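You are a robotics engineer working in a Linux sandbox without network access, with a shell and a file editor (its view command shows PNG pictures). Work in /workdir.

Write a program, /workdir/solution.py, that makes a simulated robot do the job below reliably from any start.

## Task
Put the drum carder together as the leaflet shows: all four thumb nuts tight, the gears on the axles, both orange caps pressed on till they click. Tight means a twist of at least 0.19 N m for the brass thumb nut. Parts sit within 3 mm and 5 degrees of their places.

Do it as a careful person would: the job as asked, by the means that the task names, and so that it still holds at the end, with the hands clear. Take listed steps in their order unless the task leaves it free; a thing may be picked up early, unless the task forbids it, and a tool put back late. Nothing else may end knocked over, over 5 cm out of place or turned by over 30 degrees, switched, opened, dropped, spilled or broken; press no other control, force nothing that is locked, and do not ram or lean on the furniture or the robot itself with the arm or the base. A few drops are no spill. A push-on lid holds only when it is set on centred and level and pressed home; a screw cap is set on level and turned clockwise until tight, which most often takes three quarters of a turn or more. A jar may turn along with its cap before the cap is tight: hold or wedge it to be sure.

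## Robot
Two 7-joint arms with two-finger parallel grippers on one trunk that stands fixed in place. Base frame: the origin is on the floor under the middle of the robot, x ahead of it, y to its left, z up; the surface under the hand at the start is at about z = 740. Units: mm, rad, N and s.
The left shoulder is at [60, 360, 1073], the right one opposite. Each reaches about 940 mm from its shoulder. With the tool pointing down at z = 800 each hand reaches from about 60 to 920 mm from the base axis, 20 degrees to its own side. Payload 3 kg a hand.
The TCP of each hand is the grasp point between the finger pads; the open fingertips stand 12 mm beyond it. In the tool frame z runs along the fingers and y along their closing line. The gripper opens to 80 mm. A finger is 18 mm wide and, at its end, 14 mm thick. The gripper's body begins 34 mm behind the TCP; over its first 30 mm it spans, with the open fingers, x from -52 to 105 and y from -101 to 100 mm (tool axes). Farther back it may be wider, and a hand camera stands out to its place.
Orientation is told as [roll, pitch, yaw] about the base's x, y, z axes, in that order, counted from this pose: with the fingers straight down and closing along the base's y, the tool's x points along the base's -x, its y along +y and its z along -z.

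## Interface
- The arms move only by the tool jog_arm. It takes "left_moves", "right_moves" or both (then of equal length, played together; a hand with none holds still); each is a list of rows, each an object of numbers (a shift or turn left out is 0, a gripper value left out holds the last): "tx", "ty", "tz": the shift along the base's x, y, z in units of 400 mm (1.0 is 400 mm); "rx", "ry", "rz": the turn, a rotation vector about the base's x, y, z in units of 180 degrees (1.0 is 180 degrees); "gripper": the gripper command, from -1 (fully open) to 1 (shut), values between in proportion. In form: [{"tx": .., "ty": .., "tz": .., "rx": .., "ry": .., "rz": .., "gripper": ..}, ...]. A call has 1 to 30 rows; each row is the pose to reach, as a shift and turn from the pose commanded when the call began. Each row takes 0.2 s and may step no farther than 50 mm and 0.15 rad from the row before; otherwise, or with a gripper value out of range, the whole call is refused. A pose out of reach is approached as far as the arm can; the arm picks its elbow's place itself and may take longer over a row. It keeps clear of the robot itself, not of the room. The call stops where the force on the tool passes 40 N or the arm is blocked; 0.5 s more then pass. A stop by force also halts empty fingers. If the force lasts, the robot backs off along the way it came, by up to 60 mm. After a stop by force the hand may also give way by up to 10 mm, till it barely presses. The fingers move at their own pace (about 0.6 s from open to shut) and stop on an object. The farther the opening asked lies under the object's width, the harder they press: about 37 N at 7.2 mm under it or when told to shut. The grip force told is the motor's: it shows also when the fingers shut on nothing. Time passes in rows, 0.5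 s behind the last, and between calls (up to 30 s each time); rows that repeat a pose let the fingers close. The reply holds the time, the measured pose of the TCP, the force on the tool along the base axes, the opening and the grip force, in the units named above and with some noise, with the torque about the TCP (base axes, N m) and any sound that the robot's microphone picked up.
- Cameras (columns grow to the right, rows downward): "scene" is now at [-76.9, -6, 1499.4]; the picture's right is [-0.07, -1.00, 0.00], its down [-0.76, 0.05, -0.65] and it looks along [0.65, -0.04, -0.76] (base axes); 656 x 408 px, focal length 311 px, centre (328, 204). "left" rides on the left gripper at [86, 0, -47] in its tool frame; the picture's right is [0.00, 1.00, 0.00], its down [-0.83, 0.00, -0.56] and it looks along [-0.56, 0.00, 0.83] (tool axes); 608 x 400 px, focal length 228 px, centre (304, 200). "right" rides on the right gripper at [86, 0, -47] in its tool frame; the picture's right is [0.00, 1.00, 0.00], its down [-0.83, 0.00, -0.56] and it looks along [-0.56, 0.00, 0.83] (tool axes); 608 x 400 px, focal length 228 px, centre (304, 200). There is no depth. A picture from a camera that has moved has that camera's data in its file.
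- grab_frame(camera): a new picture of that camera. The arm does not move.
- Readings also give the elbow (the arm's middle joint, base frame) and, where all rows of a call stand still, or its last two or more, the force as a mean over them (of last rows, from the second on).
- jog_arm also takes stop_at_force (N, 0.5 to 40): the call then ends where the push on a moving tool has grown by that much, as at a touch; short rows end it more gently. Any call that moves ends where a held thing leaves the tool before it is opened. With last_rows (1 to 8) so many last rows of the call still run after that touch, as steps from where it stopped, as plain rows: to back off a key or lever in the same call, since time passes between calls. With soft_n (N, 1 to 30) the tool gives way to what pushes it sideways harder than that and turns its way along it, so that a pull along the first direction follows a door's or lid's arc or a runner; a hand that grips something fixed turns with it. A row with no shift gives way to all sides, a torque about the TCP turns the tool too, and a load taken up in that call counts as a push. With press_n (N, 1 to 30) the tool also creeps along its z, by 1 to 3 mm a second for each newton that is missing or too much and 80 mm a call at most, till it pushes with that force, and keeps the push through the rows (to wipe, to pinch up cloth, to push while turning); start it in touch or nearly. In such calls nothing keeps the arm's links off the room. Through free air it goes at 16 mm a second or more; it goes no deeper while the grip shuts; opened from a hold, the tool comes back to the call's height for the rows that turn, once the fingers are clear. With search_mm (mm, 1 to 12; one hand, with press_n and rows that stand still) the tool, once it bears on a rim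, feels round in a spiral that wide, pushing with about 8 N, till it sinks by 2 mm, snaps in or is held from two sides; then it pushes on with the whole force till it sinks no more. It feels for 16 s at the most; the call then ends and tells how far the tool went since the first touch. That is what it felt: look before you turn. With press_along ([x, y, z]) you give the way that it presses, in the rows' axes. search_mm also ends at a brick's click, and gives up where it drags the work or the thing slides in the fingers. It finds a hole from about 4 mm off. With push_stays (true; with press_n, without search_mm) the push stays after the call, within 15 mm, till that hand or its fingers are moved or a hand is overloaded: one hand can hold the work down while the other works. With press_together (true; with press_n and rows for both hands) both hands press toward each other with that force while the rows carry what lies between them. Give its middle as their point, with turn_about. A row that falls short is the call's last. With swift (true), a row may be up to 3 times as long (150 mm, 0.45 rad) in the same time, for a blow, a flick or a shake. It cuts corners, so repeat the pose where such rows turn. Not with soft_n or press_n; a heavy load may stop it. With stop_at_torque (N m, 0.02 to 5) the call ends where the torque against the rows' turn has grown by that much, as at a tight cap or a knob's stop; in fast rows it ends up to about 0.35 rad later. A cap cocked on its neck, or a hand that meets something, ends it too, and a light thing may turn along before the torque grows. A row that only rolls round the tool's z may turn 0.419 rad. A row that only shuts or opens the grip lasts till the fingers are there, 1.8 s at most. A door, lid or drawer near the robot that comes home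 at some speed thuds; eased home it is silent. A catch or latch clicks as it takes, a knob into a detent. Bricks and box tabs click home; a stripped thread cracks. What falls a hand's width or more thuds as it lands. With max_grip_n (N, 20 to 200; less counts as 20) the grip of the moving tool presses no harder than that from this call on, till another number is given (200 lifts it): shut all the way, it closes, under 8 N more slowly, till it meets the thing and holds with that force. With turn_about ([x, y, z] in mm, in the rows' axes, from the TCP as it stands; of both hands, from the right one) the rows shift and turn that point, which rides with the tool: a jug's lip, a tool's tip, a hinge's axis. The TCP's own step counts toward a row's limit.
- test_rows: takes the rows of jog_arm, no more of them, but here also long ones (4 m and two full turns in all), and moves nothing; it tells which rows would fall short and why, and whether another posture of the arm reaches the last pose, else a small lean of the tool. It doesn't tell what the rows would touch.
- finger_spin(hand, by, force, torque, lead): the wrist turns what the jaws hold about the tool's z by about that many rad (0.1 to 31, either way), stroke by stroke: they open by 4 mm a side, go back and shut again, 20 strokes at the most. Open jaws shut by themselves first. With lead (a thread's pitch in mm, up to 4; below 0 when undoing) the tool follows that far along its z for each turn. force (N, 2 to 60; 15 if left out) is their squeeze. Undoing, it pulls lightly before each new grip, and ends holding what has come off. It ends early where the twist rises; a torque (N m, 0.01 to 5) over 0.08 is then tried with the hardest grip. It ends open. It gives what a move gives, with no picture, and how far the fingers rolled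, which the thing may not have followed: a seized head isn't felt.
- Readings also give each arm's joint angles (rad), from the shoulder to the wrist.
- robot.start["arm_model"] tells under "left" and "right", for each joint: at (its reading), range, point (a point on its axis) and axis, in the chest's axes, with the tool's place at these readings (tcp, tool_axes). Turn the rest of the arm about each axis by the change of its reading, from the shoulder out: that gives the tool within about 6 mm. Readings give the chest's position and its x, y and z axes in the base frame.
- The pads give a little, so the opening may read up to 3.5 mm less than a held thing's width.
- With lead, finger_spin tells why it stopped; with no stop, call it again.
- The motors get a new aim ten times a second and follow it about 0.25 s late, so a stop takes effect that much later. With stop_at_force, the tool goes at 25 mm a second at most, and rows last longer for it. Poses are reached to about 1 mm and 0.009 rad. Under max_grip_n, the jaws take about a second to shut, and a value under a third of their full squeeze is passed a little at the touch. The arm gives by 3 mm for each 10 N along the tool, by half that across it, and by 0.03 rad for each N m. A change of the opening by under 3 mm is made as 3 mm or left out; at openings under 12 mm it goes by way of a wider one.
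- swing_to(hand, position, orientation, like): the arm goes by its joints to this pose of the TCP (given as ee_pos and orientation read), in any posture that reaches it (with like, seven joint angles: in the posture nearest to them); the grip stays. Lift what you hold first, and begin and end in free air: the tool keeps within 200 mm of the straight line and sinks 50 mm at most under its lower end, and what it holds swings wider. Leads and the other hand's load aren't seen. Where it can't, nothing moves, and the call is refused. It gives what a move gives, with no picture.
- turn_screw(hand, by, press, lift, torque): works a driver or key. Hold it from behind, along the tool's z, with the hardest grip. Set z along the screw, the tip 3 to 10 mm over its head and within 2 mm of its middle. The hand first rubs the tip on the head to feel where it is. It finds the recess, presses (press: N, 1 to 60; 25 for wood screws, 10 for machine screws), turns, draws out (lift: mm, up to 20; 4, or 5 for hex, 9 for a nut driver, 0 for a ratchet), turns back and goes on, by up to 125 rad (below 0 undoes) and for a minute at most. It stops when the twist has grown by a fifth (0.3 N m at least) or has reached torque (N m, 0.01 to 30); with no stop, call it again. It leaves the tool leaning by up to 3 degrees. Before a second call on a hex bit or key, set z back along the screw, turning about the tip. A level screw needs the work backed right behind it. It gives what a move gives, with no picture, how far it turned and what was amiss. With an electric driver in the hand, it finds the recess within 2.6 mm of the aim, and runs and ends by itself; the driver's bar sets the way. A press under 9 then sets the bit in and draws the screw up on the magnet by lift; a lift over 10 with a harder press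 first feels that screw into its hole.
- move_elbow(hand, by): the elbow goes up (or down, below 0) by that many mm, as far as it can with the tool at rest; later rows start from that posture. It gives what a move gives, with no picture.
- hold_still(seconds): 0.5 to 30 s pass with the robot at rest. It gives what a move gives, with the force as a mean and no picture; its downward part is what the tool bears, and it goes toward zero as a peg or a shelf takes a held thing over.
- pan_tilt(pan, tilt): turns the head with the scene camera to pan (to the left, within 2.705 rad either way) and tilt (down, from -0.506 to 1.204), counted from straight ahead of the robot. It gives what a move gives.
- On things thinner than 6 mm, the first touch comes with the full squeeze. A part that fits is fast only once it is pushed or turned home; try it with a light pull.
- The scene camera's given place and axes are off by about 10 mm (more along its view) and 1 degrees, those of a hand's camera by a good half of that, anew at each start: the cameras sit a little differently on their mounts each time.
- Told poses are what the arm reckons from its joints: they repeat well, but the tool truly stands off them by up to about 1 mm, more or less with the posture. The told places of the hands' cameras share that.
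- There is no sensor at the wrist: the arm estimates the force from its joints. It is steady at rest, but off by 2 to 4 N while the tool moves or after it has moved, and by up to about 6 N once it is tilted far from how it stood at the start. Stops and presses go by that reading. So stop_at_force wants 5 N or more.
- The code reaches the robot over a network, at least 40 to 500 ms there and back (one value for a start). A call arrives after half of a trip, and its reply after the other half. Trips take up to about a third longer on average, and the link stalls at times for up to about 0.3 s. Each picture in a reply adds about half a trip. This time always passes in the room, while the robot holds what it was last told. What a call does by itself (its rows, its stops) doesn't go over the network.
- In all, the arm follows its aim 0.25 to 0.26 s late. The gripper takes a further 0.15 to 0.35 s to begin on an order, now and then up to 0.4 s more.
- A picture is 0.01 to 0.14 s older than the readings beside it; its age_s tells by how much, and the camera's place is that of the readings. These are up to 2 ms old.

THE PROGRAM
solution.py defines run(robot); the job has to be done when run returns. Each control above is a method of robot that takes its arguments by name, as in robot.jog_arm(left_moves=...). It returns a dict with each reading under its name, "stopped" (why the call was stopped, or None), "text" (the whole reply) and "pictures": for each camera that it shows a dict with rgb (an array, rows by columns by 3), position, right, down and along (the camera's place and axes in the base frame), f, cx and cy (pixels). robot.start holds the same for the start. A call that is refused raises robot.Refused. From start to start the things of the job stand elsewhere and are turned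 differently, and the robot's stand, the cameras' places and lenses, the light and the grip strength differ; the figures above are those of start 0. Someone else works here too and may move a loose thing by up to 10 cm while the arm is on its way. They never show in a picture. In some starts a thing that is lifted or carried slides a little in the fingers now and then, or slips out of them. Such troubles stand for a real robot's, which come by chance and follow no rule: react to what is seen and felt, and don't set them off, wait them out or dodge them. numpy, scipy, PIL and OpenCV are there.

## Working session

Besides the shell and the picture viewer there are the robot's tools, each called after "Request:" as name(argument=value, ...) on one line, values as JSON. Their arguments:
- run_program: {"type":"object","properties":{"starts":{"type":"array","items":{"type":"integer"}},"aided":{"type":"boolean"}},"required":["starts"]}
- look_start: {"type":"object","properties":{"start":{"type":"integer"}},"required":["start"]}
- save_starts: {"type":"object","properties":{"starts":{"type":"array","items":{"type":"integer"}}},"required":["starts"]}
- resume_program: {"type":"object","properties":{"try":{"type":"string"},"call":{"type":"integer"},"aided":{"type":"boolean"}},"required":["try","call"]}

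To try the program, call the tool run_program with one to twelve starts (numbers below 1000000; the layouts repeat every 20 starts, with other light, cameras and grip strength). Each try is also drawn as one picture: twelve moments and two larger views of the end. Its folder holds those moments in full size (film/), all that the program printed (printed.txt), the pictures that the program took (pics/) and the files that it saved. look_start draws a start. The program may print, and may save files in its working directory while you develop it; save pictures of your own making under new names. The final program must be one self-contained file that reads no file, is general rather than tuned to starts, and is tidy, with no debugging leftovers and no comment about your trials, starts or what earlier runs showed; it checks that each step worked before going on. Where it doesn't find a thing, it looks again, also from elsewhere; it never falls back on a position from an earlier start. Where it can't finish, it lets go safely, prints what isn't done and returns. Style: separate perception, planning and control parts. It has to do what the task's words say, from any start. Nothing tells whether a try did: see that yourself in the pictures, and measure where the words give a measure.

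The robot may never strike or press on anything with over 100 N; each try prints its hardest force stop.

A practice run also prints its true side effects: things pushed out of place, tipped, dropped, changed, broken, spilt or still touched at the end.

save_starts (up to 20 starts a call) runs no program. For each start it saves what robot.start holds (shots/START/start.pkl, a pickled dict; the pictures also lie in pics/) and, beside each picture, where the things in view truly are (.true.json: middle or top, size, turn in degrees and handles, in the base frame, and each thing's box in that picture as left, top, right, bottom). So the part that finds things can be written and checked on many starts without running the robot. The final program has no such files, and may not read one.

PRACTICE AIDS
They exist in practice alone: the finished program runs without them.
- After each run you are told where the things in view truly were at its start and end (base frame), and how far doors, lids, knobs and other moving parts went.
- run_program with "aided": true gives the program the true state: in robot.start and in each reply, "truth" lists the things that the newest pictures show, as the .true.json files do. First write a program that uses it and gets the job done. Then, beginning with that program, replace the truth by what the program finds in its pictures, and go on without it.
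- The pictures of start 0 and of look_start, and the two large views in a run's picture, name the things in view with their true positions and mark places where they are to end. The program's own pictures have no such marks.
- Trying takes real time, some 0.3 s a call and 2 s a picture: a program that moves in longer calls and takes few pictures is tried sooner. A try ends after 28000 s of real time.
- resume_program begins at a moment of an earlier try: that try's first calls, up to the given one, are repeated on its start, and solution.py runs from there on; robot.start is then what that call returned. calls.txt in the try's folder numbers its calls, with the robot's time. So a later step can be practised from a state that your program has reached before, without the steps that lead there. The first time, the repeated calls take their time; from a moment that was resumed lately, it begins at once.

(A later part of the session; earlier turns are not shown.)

```bash
cd /workdir; R=$(ls -d runs/* | tail -1); cat $R/printed.txt
```

```text
arrive [ 0.    0.    0.2  -0.09  0.27 -0.12] [0.2 0.  0. ] 5.8
hold [ 0.1   0.3   0.2  -0.09  0.27 -0.  ] [ 0.4 -0.2  0.1] 7.1
hold [ 0.1   0.3   0.2  -0.09  0.27 -0.  ] [ 0.3 -0.1  0.1] 8.4
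hold [ 0.1   0.3   0.2  -0.09  0.27 -0.  ] [ 0.1 -0.1  0.2] 9.6
hold [ 0.1   0.3   0.2  -0.09  0.27 -0.  ] [ 0.2 -0.1  0.1] 10.9
hold [ 0.1   0.3   0.2  -0.09  0.27 -0.  ] [ 0.3 -0.1 -0.1] 12.2
same [ 0.1   0.3   0.2  -0.09  0.27 -0.  ] [0.1 0.1 0. ] 13.4
same [ 0.1   0.3   0.2  -0.09  0.27 -0.  ] [0.1 0.1 0. ] 14.5
same [ 0.1   0.3   0.2  -0.09  0.27 -0.  ] [ 0.2  0.  -0.1] 15.7
same [ 0.1   0.3   0.2  -0.09  0.27 -0.  ] [0.2 0.1 0. ] 16.9
x+.25 [-0.15  0.3   0.2  -0.09  0.27 -0.  ] [ 0.  -0.1  0. ] 18.1
x+.25 [-0.4   0.3   0.2  -0.09  0.27 -0.  ] [ 0.3 -0.2 -0.1] 19.2
x+.25 [-0.65  0.3   0.2  -0.09  0.27 -0.  ] [ 0.1 -0.1 -0.2] 20.3
x+.25 [-0.1   0.2  -0.1  -0.09  0.27 -0.  ] [ 0.1  0.  -0.2] 21.5
x+.25 [-0.35  0.2   0.   -0.09  0.27 -0.  ] [ 0.   0.2 -0.3] 22.6
x+.25 [-0.6   0.2   0.   -0.09  0.27 -0.  ] [-0.1  0.1 -0.2] 23.8
x+.25 [-0.85  0.2   0.   -0.09  0.27 -0.  ] [-0.1  0.1 -0.4] 25.0
x+.25 [-1.1   0.2   0.   -0.09  0.27 -0.  ] [ 0.   0.1 -0.3] 26.1
z-2 [ 0.    0.3  -0.1  -0.09  0.27 -0.  ] [0.1 0.1 0.1] 27.1
z-2 [ 0.2   0.   -0.1  -0.09  0.27 -0.  ] [ 0.9 -0.3 -0.1] 28.0
z-2 [-0.1   0.2  -0.1  -0.09  0.27 -0.  ] [0.9 0.2 0.3] 29.0
z-2 [-0.1   0.1  -0.1  -0.09  0.27 -0.  ] [ 1.   0.5 -0.1] 30.0
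z-2 [-0.1   0.1   0.1  -0.09  0.27 -0.  ] [1.9 0.  0.6] 30.9
z-2 [-0.1   0.1   0.   -0.09  0.27 -0.  ] [ 2.  -0.1  0.2] 31.9
up [-0.6   0.    0.2  -0.09  0.27 -0.  ] [ 1.3 -0.4 -1.3] 33.0
down [ 0.   -0.1   0.   -0.09  0.27 -0.  ] [ 0.1 -1.1  1.2] 34.7
up [-0.3   0.   -0.4  -0.09  0.27 -0.  ] [ 0.6 -0.9 -0.1] 35.9
down [-0.8  -0.1  -0.1  -0.09  0.27 -0.  ] [ 1.8 -1.   1.4] 37.6
up [-0.5  -0.1  -0.6  -0.09  0.27 -0.  ] [ 0.   0.3 -0.2] 38.8
down [ 0.3   0.1   0.2  -0.09  0.27 -0.  ] [1.5 0.3 0.4] 40.6
up [-0.6  -0.3  -0.2  -0.09  0.27 -0.  ] [ 0.9 -0.5  0. ] 41.7
down [-0.5  -0.4   0.2  -0.13  0.16 -0.  ] [ 0.4 -0.4  0.5] 43.5
slow down [-0.1   0.2  -0.3  -0.09  0.27 -0.  ] [ 1.  -0.7  1.4] 48.4
slow down [-0.5   0.3   0.1  -0.09  0.27 -0.  ] [ 1.  -1.2  0.1] 53.5
slow down [-0.3  -0.5   0.3  -0.09  0.27 -0.  ] [ 1.  -0.1  0.7] 58.4
down rest [-0.4  -0.2   0.2  -0.09  0.27 -0.  ] [0.9 0.1 1.1] 62.4
down rest [-0.1  -0.1   0.4  -0.09  0.27 -0.  ] [ 0.1 -0.4  0.4] 66.6
down rest [ 0.1  -0.1   0.1  -0.09  0.27 -0.  ] [0.3 0.5 0. ] 70.7
rand [-1.2  -0.5   0.7   0.04  0.11 -0.23] [ 0.2 -1.2  0.1] 72.0
rand [-0.8  -0.2   0.    0.18 -0.18 -0.12] [ 0.5 -0.4 -0.4] 73.3
rand [-0.5   0.   -0.2  -0.33 -0.07 -0.23] [-1.5 -0.5  0. ] 74.5
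rand [ 0.    0.2   0.3   0.16 -0.05  0.28] [ 1.9  0.2 -0.1] 75.7
rand [ 0.2   1.1  -0.1  -0.11  0.04 -0.12] [ 2.   0.5 -2. ] 76.8
rand [ 0.1   0.6  -0.1   0.11 -0.04 -0.17] [-0.5  0.9  0. ] 78.1
rand [-1.6  -1.6   1.7  -0.04 -0.11  0.11] [ 0.5 -1.  -0.2] 79.2
rand [-0.6  -0.5   0.1  -0.04 -0.11 -0.17] [-0.4  0.4 -1.4] 80.5
wiggle [-0.7  -0.4   0.    0.04  0.11 -0.  ] [ 1.1  0.3 -0.8] 82.7
wiggle [-0.7  -0.5  -0.1   0.07  0.22 -0.  ] [-0.2  0.4 -0.7] 84.8
wiggle [0.   0.2  0.   0.16 0.13 0.23] [ 0.8 -0.3 -0.9] 87.0
wiggle [-0.2   0.    0.3   0.11 -0.04  0.11] [ 0.4  0.3 -1.4] 89.2
wiggle [-0.4   0.2   0.5   0.11 -0.04  0.11] [-0.6  0.7 -1.3] 91.3
```

```bash
cd /workdir; ls; ls dev dev/src runs; cat dev/src/a_geometry.py
```

```text
dev
pics
runs
shots
solution.py
start0
truths.txt
dev:
base.py
cal0.py
exp_ctl.py
mk.sh
off.py
sheet.py
src
tools.py

dev/src:
a_geometry.py
b_models.py
c_edges.py

runs:
002_start1
003_start0
004_start16
005_start0
006_start0
007_start0
008_start0
import itertools
from dataclasses import dataclass, field

import cv2
import numpy as np
from scipy.optimize import least_squares
from scipy.spatial.transform import Rotation


# =====================================================================================
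# Geometry: poses are 4 x 4 matrices, lengths are in mm
# =====================================================================================

EX, EY, EZ = np.eye(3)


def unit(v):
    v = np.asarray(v, float)
    return v / np.maximum(np.linalg.norm(v, axis=-1, keepdims=True), 1e-12)


def pose(position=(0, 0, 0), rotation=np.eye(3)):
    T = np.eye(4)
    T[:3, :3], T[:3, 3] = rotation, position
    return T


def shift(x=0.0, y=0.0, z=0.0):
    return pose((x, y, z))


def turn(axis, degrees):
    return pose(rotation=Rotation.from_rotvec(unit(axis) * np.radians(degrees)).as_matrix())


def inverse(T):
    return pose(-T[:3, :3].T @ T[:3, 3], T[:3, :3].T)


def apply(T, points):
    return np.asarray(points, float) @ T[:3, :3].T + T[:3, 3]


def moved(T, offset):
    """T shifted along the base axes."""
    return pose(T[:3, 3] + offset, T[:3, :3])


def twisted(T, twist):
    """T shifted by twist[:3] and turned about its own origin by twist[3:], in base axes."""
    return pose(T[:3, 3] + twist[:3], Rotation.from_rotvec(twist[3:]).as_matrix() @ T[:3, :3])


def twist_between(A, B):
    return np.r_[B[:3, 3] - A[:3, 3], Rotation.from_matrix(B[:3, :3] @ A[:3, :3].T).as_rotvec()]


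def gap(A, B):
    """Distance in mm and angle in degrees between two poses."""
    twist = twist_between(A, B)
    return np.linalg.norm(twist[:3]), np.degrees(np.linalg.norm(twist[3:]))


def angle(a, b):
    return np.degrees(np.arccos(np.clip(unit(a) @ unit(b), -1, 1)))


def heading(v):
    return np.degrees(np.arctan2(v[1], v[0]))


def wrap(degrees):
    return (degrees + 180) % 360 - 180


def nearest_rotation(M):
    u, _, vt = np.linalg.svd(M)
    return u @ vt


def aligned(T, own_axis, direction):
    """T turned about its origin by the least angle that lays own_axis along direction."""
    now = T[:3, :3] @ own_axis
    normal = np.cross(now, unit(direction))
    if np.linalg.norm(normal) < 1e-9:
        normal = np.cross(now, np.roll(np.abs(now), 1) + [0.3, 0.2, 0.1])
    return twisted(T, np.r_[0, 0, 0, unit(normal) * np.radians(angle(now, direction))])


def spread(length, step):
    """Evenly spaced midpoints of an interval that is centred on zero."""
    count = max(1, int(round(length / step)))
    return ((np.arange(count) + 0.5) / count - 0.5) * length


class Box:
    """A block between two limits on each axis. Only outlined solids have edges to match."""

    def __init__(self, x, y, z, colour=None, outlined=True):
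        limits = np.array([x, y, z], float)
        self.centre, self.half = limits.mean(1), np.abs(limits[:, 1] - limits[:, 0]) / 2
        self.colour, self.outlined = colour, outlined

    def distance(self, points):
        q = np.abs(points - self.centre) - self.half
        return np.linalg.norm(np.maximum(q, 0), axis=-1) + np.minimum(q.max(-1), 0)

    def blocks(self, points, eye):
        ray = eye - points
        ray = np.where(np.abs(ray) < 1e-9, 1e-9, ray)
        a = (self.centre - self.half - points) / ray
        b = (self.centre + self.half - points) / ray
        return np.maximum(np.minimum(a, b).max(-1), 0) < np.minimum(np.maximum(a, b).min(-1), 1)

    def surface(self, step):
        """Points on the faces, with their normals."""
        points, normals = [], []
        for k, side in itertools.product(range(3), (-1, 1)):
            axes = [[side * h] if i == k else spread(2 * h, step) for i, h in enumerate(self.half)]
            grid = np.stack(np.meshgrid(*axes), -1).reshape(-1, 3)
            points.append(self.centre + grid)
            normals.append(np.tile(side * np.eye(3)[k], (len(grid), 1)))
        return np.vstack(points), np.vstack(normals)

    def hull(self, step):
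        """Points on the faces, edges and corners."""
        axes = [np.linspace(-h, h, int(np.ceil(2 * h / step)) + 1) for h in self.half]
        grid = np.stack(np.meshgrid(*axes), -1).reshape(-1, 3)
        return self.centre + grid[(np.abs(grid) > self.half - 1e-6).any(1)]

    def edges(self, eye, step):
        """Edges that face the eye: points, tangents, outward directions, and if on the outline."""
        found = []
        for k, si, sj in itertools.product(range(3), (-1, 1), (-1, 1)):
            i, j = (k + 1) % 3, (k + 2) % 3
            ni, nj, along = si * np.eye(3)[i], sj * np.eye(3)[j], np.eye(3)[k]
            points = (self.centre + ni * self.half[i] + nj * self.half[j]
                      + spread(2 * self.half[k] - 1, step)[:, None] * along)
            found.append(facing_edge(points, along, ni, nj, 2 * self.half[j], 2 * self.half[i], eye))
        return found


class Rod:
    """A cylinder along axis 0, 1 or 2, between two limits, through the point centre."""

    def __init__(self, axis, radius, limits, centre=(0, 0, 0), colour=None, outlined=True, ends=(-1, 1)):
        self.axis, self.a, self.b = np.roll(np.eye(3), -axis, 0)
        self.radius, self.half = radius, abs(limits[1] - limits[0]) / 2
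        self.centre = np.array(centre, float)
        self.centre[axis] = np.mean(limits)
        self.colour, self.outlined, self.ends = colour, outlined, ends

    def distance(self, points):
        d = points - self.centre
        q = np.stack([np.hypot(d @ self.a, d @ self.b) - self.radius, np.abs(d @ self.axis) - self.half], -1)
        return np.linalg.norm(np.maximum(q, 0), axis=-1) + np.minimum(q.max(-1), 0)

    def blocks(self, points, eye):
        frame = np.stack([self.a, self.b, self.axis], 1)
        start, ray = (points - self.centre) @ frame, (eye - points) @ frame
        ray = np.where(np.abs(ray) < 1e-9, 1e-9, ray)
        square = (ray[..., :2] ** 2).sum(-1)
        middle = -(start[..., :2] * ray[..., :2]).sum(-1) / square
        reach = middle ** 2 - ((start[..., :2] ** 2).sum(-1) - self.radius ** 2) / square
        root = np.sqrt(np.maximum(reach, 0))
        a, b = (-self.half - start[..., 2]) / ray[..., 2], (self.half - start[..., 2]) / ray[..., 2]
        first = np.maximum(np.maximum(middle - root, np.minimum(a, b)), 0)
        return (reach > 0) & (first < np.minimum(np.minimum(middle + root, np.maximum(a, b)), 1))

    def ring(self, radius, step):
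        turns = spread(2 * np.pi, min(step / max(radius, 1e-6), 0.55))
        return np.cos(turns)[:, None] * self.a + np.sin(turns)[:, None] * self.b

    def surface(self, step):
        out = self.ring(self.radius, step)
        levels = spread(2 * self.half, step)
        points = [self.centre + out * self.radius + h * self.axis for h in levels]
        normals = [out] * len(levels)
        for side, r in itertools.product((-1, 1), spread(self.radius, step) + self.radius / 2):
            points.append(self.centre + self.ring(r, step) * r + side * self.half * self.axis)
            normals.append(np.tile(side * self.axis, (len(points[-1]), 1)))
        return np.vstack(points), np.vstack(normals)

    def hull(self, step):
        rim = self.centre + self.ring(self.radius, step) * self.radius
        return np.vstack([self.surface(step)[0], rim + self.half * self.axis, rim - self.half * self.axis])

    def edges(self, eye, step):
        out = self.ring(self.radius, step)
        found = [facing_edge(self.centre + out * self.radius + side * self.half * self.axis,
                             np.cross(self.axis, out), out, side * self.axis,
                             2 * self.half, 2 * self.radius, eye) for side in self.ends]
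        x, y = (eye - self.centre) @ self.a, (eye - self.centre) @ self.b
        if np.hypot(x, y) > 1.2 * self.radius:
            for side in (-1, 1):
                t = np.arctan2(y, x) + side * np.arccos(self.radius / np.hypot(x, y))
                normal = np.cos(t) * self.a + np.sin(t) * self.b
                points = self.centre + normal * self.radius + spread(2 * self.half, step)[:, None] * self.axis
                found.append(np.hstack([points, np.tile(np.r_[self.axis, normal, 1], (len(points), 1))]))
        return found


def facing_edge(points, tangent, n1, n2, width1, width2, eye):
    """Rows of point, tangent, outward direction and outline flag for an edge between two faces.

    A crease is left out where one of its faces is too narrow in view to tell its edges apart."""
    tangent, n1, n2 = (np.broadcast_to(v, points.shape) for v in (tangent, n1, n2))
    sight = eye - points
    distance = np.linalg.norm(sight, axis=1)
    w1, w2 = ((n * sight).sum(1) * w / distance ** 2 for n, w in ((n1, width1), (n2, width2)))
    outline = (w1 > 0) != (w2 > 0)
    keep = outline | (np.minimum(w1, w2) > 0.013)
    return np.hstack([points, tangent, unit(n1 + n2), outline[:, None]])[keep]


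class Mark:
    """An outline on a face: a hole's mouth or the border of an inlay."""

    def __init__(self, points, tangents, normal):
        self.points, self.tangents, self.normal = points, tangents, np.array(normal, float)

    @classmethod
    def circle(cls, centre, normal, radius):
        rod = Rod(int(np.argmax(np.abs(normal))), radius, (0, 0))
        out = rod.ring(radius, 2.0)
        return cls(np.array(centre, float) + out * radius, np.cross(rod.axis, out), normal)

    @classmethod
    def line(cls, corners, normal):
        points, tangents = [], []
        for a, b in zip(np.array(corners[:-1], float), np.array(corners[1:], float)):
            places = spread(np.linalg.norm(b - a) - 1, 4.0)
            points.append((a + b) / 2 + places[:, None] * unit(b - a))
            tangents.append(np.tile(unit(b - a), (len(places), 1)))
        return cls(np.vstack(points), np.vstack(tangents), normal)

    def edges(self, eye, step):
        rows = np.hstack([self.points, self.tangents, np.tile(np.r_[self.normal, 0], (len(self.points), 1))])
        return [rows[unit(eye - self.points) @ self.normal > 0.3]]


class Shape:
    """A rigid thing made of solids, with marks on their faces and cuts where edges are missing."""

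    def __init__(self, solids, marks=(), cuts=(), step=4.0):
        self.solids, self.marks, self.cuts, self.step = list(solids), list(marks), list(cuts), step
        self.points = np.vstack([s.hull(6.0) for s in self.solids])
        self.low, self.high = self.points.min(0), self.points.max(0)
        self.centre = (self.low + self.high) / 2
        self.radius = np.linalg.norm(self.points - self.centre, axis=1).max()

    def distance(self, points):
        return np.min([s.distance(points) for s in self.solids], 0)

    def blocks(self, points, eye):
        return np.any([s.blocks(points, eye) for s in self.solids], 0)

    def edges(self, eye):
        """The edge samples that the shape itself does not hide from the eye."""
        rows = np.vstack([e for s in self.solids if s.outlined for e in s.edges(eye, self.step)]
                         + [np.zeros((0, 10))])
        for cut in self.cuts:
            rows = rows[cut.distance(rows[:, :3]) > 0]
        rows = np.vstack([rows] + [e for m in self.marks for e in m.edges(eye, self.step)])
        return rows[~self.blocks(rows[:, :3] + 0.6 * rows[:, 6:9], eye)]
```

```bash
cd /workdir; cat dev/src/b_models.py dev/src/c_edges.py
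```

```text
# =====================================================================================
# The kit and the hand. The carder's frame lies on top of the base, amid the four studs:
# x runs from the chute to the brush, y from the front to the back, z up. Every part is
# described as it stands in the finished carder, about an origin of its own.
# =====================================================================================

UP, DOWN = (0, 0, 1), (0, 0, -1)
STUD_X, STUD_Y, STUD_TOP = 76.0, 34.0, 102.0
PIN_X, PIN_Y, PIN_TOP = -102.0, 12.0, 12.0
BASE_THICKNESS = 14.5
WALL_TOP, RAIL_TOP, BAR_TOP = 62.0, 76.0, 86.0
SMALL_AXLE_X, LARGE_AXLE_X, AXLE_Z, AXLE_TIP = -51.0, 18.0, 56.5, -92.0
NOTCH, NOTCH_DEPTH = 5.4, 10.5


def base_shape(D={}):
    g = lambda k, v: D.get(k, v)
    x0, x1, y, t = g('x0', -122.0), g('x1', 122.0), g('y', 52.0), g('t', BASE_THICKNESS)
    solids = [Box((x0, x1), (-y, y), (-t, 0), "wood")]
    solids += [Rod(2, g('r', 2.9), (0, g('top', STUD_TOP)), (sx * g('sx', STUD_X), sy * g('sy', STUD_Y), 0), "steel", ends=(1,))
               for sx, sy in itertools.product((-1, 1), (-1, 1))]
    solids += [Rod(2, g('pr', 2.9), (0, g('pt', PIN_TOP)), (g('px', PIN_X), sy * g('py', PIN_Y), 0), "steel", ends=(1,)) for sy in (-1, 1)]
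    a, b, c, d = g('a', -36.0), g('b', 36.0), g('c', -14.0), g('d', -3.5)
    label = Mark.line([(a, -y, c), (b, -y, c), (b, -y, d), (a, -y, d), (a, -y, c)], (0, -1, 0))
    return Shape(solids, [label], step=5.0)


def holes(places, top, bottom, radius=3.5):
    return [Mark.circle((x, y, z), normal, radius) for x, y in places for z, normal in ((top, UP), (bottom, DOWN))]


def wall_shape(D={}):
    g = lambda k, v: D.get(k, v)
    l, t, h = g('l', 88), g('t', 7), g('h', 31)
    n, nd = g('n', NOTCH), g('nd', NOTCH_DEPTH)
    marks, cuts = holes([(-g('hx', STUD_X), 0), (g('hx', STUD_X), 0)], h, -h, g('hr', 3.2)), []
    for x in (g('x1', SMALL_AXLE_X), g('x2', LARGE_AXLE_X)):
        cuts.append(Box((x - n, x + n), (-8, 8), (h - nd, h + 1)))
        marks += [Mark.line([(x + s * n, -t, h), (x + s * n, t, h)], UP) for s in (-1, 1)]
        w, d = g('w', 11.5), g('d', 19)
        marks += [Mark.line([(x - w, s * t, h), (x - w, s * t, h - d), (x + w, s * t, h - d), (x + w, s * t, h)], (0, s, 0))
                  for s in (-1, 1)]
    return Shape([Box((-l, l), (-t, t), (-h, h), "walnut")], marks, cuts)


def rail_shape(D={}):
    g = lambda k, v: D.get(k, v)
    l, t, h = g('l', 88), g('t', 7), g('h', 7)
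    return Shape([Box((-l, l), (-t, t), (-h, h), "green")], holes([(-g('hx', STUD_X), 0), (g('hx', STUD_X), 0)], h, -h, g('hr', 3.2)))


def guard_shape(D={}):
    g = lambda k, v: D.get(k, v)
    t, l, h = g('t', 7), g('l', 44), g('h', 5)
    return Shape([Box((-t, t), (-l, l), (-h, h), "red"), Box((t, g('px', 28)), (-g('py', 25), g('py', 25)), (-h, g('pz', 0)), "red")],
                 holes([(0, -g('hy', STUD_Y)), (0, g('hy', STUD_Y))], h, -h, g('hr', 3.2)))


def brush_shape(D={}):
    g = lambda k, v: D.get(k, v)
    t, l, h = g('t', 7), g('l', 44), g('h', 5)
    return Shape([Box((-t, t), (-l, l), (-h, h), "wood"), Box((g('px', -14), -t), (-g('py', 23), g('py', 23)), (g('p0', -4), g('p1', 3)), "black")],
                 holes([(0, -g('hy', STUD_Y)), (0, g('hy', STUD_Y))], h, -h, g('hr', 3.2)))


def chute_shape(D={}):
    g = lambda k, v: D.get(k, v)
    bx, by, z0, z1, z2 = g('bx', 14), g('by', 22), g('z0', 32.5), g('z1', 34), g('z2', 44)
    x0, x1, x2, y = g('x0', -20), g('x1', 38), g('x2', 20), g('y', 25)
    return Shape([Box((-bx, bx), (-by, by), (0, z0), "wood"), Box((x0, x1), (-y, y), (z0, z1), "steel"),
                  Box((x0, x2), (-y, -y + 1.5), (z1, z2), "steel"), Box((x0, x2), (y - 1.5, y), (z1, z2), "steel")], step=3.0)


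def drum_shape(radius, colour, D={}):
    g = lambda k, v: D.get(k, v)
    return Shape([Rod(1, g('r', radius), (-g('w', 25), g('w', 25)), colour=colour), Rod(1, g('r2', radius - 2), (-g('w2', 26), g('w2', 26)), colour="wood"),
                  Rod(1, g('ar', 5), (g('a0', AXLE_TIP), -26), colour="steel", ends=(-1,)), Rod(1, g('ar', 5), (26, g('a1', 41)), colour="steel", ends=(1,))], step=3.0)


def gear_shape(radius, colour, D={}, crank=False):
    g = lambda k, v: D.get(k, v)
    h0, h1 = g('h0', -18), g('h1', 18)
    solids = [Rod(1, g('r', radius), (-g('t', 5), g('t', 5)), colour=colour), Rod(1, g('hr', 10.5), (h0, -5), colour=colour, ends=(-1,)),
              Rod(1, g('hr', 10.5), (5, h1), colour=colour, ends=(1,))]
    if crank:
        solids += [Box((-g('ax', 7), g('ax', 7)), (h0, g('ay', -12)), (g('az', -45), -8), colour),
                   Rod(1, g('kr', 6), (g('ky', -48), h0), (0, 0, g('kz', -39)), "wood", ends=(-1,))]
    return Shape(solids, [Mark.circle((0, h0, 0), (0, -1, 0), g('br', 5.4)), Mark.circle((0, h1, 0), (0, 1, 0), g('br', 5.4))], step=3.0)


def nut_shape(D={}):
    g = lambda k, v: D.get(k, v)
    h = g('h', 7)
    return Shape([Rod(2, g('r', 13), (-h, h), colour="brass")], holes([(0, 0)], h, -h, g('hr', 3.3)), step=2.5)


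def cap_shape(D={}):
    g = lambda k, v: D.get(k, v)
    h = g('h', 8.5)
    return Shape([Rod(1, g('r', 9), (-h, h), colour="orange")], [Mark.circle((0, h, 0), (0, 1, 0), g('hr', 5.3))], step=2.0)


def finger_shape(width):
    """Both fingers in the tool frame."""
    solids = []
    for s in (-1, 1):
        inner = width / 2
        solids += [Box((-9, 9), (s * inner, s * (inner + 14)), (-6, 12)),
                   Box((-9.5, 9.5), (s * (inner + 7), s * (inner + 20)), (-14, -6)),
                   Box((-10, 10), (s * (inner + 11), s * (inner + 25)), (-22, -14)),
                   Box((-10.5, 10.5), (s * (inner + 8), s * (inner + 26)), (-34, -22))]
    return Shape(solids)


# =====================================================================================
# Perception: cameras
# =====================================================================================

class Camera:
    """How a camera truly sits, as a shift and turn from its told place, in its own axes."""

    def __init__(self):
        self.error = np.zeros(6)


class View:
    """One picture, with the place of its camera and of the hand that carries it."""

    def __init__(self, picture, camera, tool=None, width=80.0):
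        self.rgb = np.asarray(picture["rgb"], np.uint8)
        self.told = pose(picture["position"], nearest_rotation(
            np.column_stack([picture["right"], picture["down"], picture["along"]])))
        self.f, self.centre = float(picture["f"]), np.array([picture["cx"], picture["cy"]]) - 0.5
        self.size = np.array(self.rgb.shape[1::-1])
        self.camera, self.tool, self.width = camera, tool, width
        self.cache = {}

    def frame(self, error=None):
        error = self.camera.error if error is None else error
        return self.told @ pose(error[:3], Rotation.from_rotvec(error[3:]).as_matrix())

    @property
    def eye(self):
        return self.frame()[:3, 3]

    def project(self, points):
        """Pixels and depths of points in the base frame."""
        T = self.frame()
        local = (np.asarray(points, float) - T[:3, 3]) @ T[:3, :3]
        depth = local[..., 2]
        return self.centre + self.f * local[..., :2] / np.maximum(depth, 1.0)[..., None], depth

    def rays(self, pixels, error=None):
        flat = (np.asarray(pixels, float) - self.centre) / self.f
        return unit(np.concatenate([flat, np.ones_like(flat[..., :1])], -1) @ self.frame(error)[:3, :3].T)

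    def at_height(self, pixels, z):
        rays = self.rays(pixels)
        return self.eye + rays * ((z - self.eye[2]) / np.minimum(rays[..., 2], -1e-3))[..., None]

    def contains(self, pixels, depth, margin=3):
        return (depth > 20) & ((pixels >= margin) & (pixels < self.size - 1 - margin)).all(-1)

    def remembered(self, name, make):
        if name not in self.cache:
            self.cache[name] = make()
        return self.cache[name]

    @property
    def tones(self):
        """Brightness and two colour differences, lightly smoothed, for finding edges."""
        def make():
            root = np.sqrt(self.rgb.astype(np.float32) + 12)
            r, g, b = cv2.split(root * (10 / np.median(root)))
            return cv2.merge([cv2.GaussianBlur((r + g + b) / 3, (0, 0), 0.5),
                              cv2.GaussianBlur(r - g, (0, 0), 0.7), cv2.GaussianBlur((r + g) / 2 - b, (0, 0), 0.7) * 0.7])
        return self.remembered("tones", make)

    @property
    def own_hand(self):
        """True where the picture shows the fingers or the gripper's body."""
        def make():
            mask = np.zeros(self.rgb.shape[:2], np.uint8)
            if self.tool is not None:
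                for solid in finger_shape(self.width).solids + [Box((-21, 21), (-101, 101), (-36, -34))]:
                    pixels, _ = self.project(apply(self.tool, solid.hull(300.0)))
                    cv2.fillConvexPoly(mask, cv2.convexHull(np.round(pixels).astype(np.int32)), 1)
                mask = cv2.dilate(mask, np.ones((9, 9), np.uint8))
            return mask > 0
        return self.remembered("hand", make)

    def shows(self, points, others=()):
        """Which points lie in the picture, hidden neither by the hand nor by the others."""
        pixels, depth = self.project(points)
        shown = self.contains(pixels, depth)
        columns, rows = np.round(pixels[shown]).astype(int).T
        shown[shown] = ~self.own_hand[rows, columns]
        eye = self.eye
        for shape, T in others:
            if shown.any():
                back = inverse(T)
                shown[shown] = ~shape.blocks(apply(back, points[shown]), apply(back, eye))
        return shown


def sample(image, pixels):
    flat = pixels.reshape(-1, 2).astype(np.float32)
    padded = np.resize(flat, (-(-len(flat) // 256) * 256, 2)).reshape(-1, 256, 2)
    values = cv2.remap(image, padded[..., 0], padded[..., 1], cv2.INTER_LINEAR, borderMode=cv2.BORDER_REPLICATE)
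    return values.reshape((-1,) + image.shape[2:])[:len(flat)].reshape(pixels.shape[:-1] + image.shape[2:])


# =====================================================================================
# Perception: fitting a shape to the edges in the pictures
# =====================================================================================

class EdgeSearch:
    """The picture's edges that lie near a shape's edges, searched across each of them."""
    PEAKS, STRIDE, FAINT = 4, 0.5, 0.14

    def __init__(self, view, shape, T, others, reach):
        rows = shape.edges(apply(inverse(T), view.eye))
        points = apply(T, rows[:, :3])
        lifted = points + 0.6 * rows[:, 6:9] @ T[:3, :3].T
        pixels, _ = view.project(points)
        along = view.project(points + 0.5 * rows[:, 3:6] @ T[:3, :3].T)[0] - pixels
        keep = view.shows(lifted, others) & (np.linalg.norm(along, axis=1) > 0.08)
        self.view, self.local, self.pixels = view, rows[keep, :3], pixels[keep]
        if not keep.any():
            return
        along = unit(along[keep])
        self.across = np.column_stack([-along[:, 1], along[:, 0]])
        steps = np.arange(-reach - 1.5, reach + 1.6, self.STRIDE)
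        grid = (self.pixels[:, None, None] + steps[:, None, None] * self.across[:, None, None]
                + np.array([-1.6, -0.8, 0, 0.8, 1.6])[:, None] * along[:, None, None])
        profile = sample(view.tones, grid).mean(2)
        slope = np.linalg.norm(profile[:, 3:] - profile[:, :-3], axis=2) / (3 * self.STRIDE)
        left, middle, right = slope[:, :-2], slope[:, 1:-1], slope[:, 2:]
        places = (steps[2:-3] + self.STRIDE / 2
                  + self.STRIDE * np.clip(0.5 * (right - left) / np.maximum(2 * middle - left - right, 1e-6), -1, 1))
        height = np.where((middle >= left) & (middle > right), middle, 0)
        best = np.argsort(-height, 1)[:, :self.PEAKS]
        height = np.take_along_axis(height, best, 1)
        self.places = np.take_along_axis(places, best, 1)
        self.strength = height ** 2 / (height ** 2 + self.FAINT ** 2) * np.sqrt(height / (height[:, :1] + 1e-6))

    def misfit(self, T, blur, local=None):
        """Distance of each sample to its likely edge, its weight, and its derivative by a twist of T."""
        points = apply(T, self.local if local is None else local)
        pixels, depth = self.view.project(points)
        away = self.places - ((pixels - self.pixels) * self.across).sum(1)[:, None]
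        belief = self.strength * np.exp(-0.5 * (away / blur) ** 2)
        total = belief.sum(1)
        flat = (pixels - self.view.centre) / self.view.f
        push = np.column_stack([self.across, -(self.across * flat).sum(1)]) * (self.view.f / depth)[:, None]
        push = push @ self.view.frame()[:3, :3].T
        return ((belief * away).sum(1) / (total + 1e-9), total / (total + 0.25),
                np.hstack([push, np.cross(points - T[:3, 3], push)]))


@dataclass
class Fit:
    pose: np.ndarray
    score: float
    count: int
    spread: np.ndarray


def fit_edges(shape, start, views, others=(), slack=(5, 5, 5, 5, 5, 5), reaches=(5, 3, 2), expected=None):
    """The pose near start at which the shape's edges match the pictures best.

    slack is how far the pose may lie from the expected one (mm and degrees along the base axes).
    The score is the share of the edges that were found, between 0 and 1."""
    stiffness = np.diag(1 / (np.array(slack, float) * np.r_[1, 1, 1, np.radians([1, 1, 1])]) ** 2)
    expected = start if expected is None else expected
    T, searches, normal = start, [], stiffness
    for reach in reaches:
        searches = [s for s in (EdgeSearch(v, shape, T, others, reach) for v in views) if len(s.local)]
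        if not searches:
            return Fit(start, 0.0, 0, np.array(slack, float))
        for blur in np.geomspace(0.6 * reach, max(0.3 * reach, 0.7), 5):
            away, weight, change = (np.concatenate(x) for x in zip(*(s.misfit(T, blur) for s in searches)))
            weighted = change * weight[:, None]
            normal = weighted.T @ change + stiffness
            T = twisted(T, np.linalg.solve(normal, weighted.T @ away + stiffness @ twist_between(T, expected)))
    weight = np.concatenate([s.misfit(T, 0.7)[1] for s in searches])
    doubt = np.sqrt(np.diag(np.linalg.inv(normal)))
    return Fit(T, float(weight.mean() / 0.8), len(weight), np.r_[doubt[:3], np.degrees(doubt[3:])])
```

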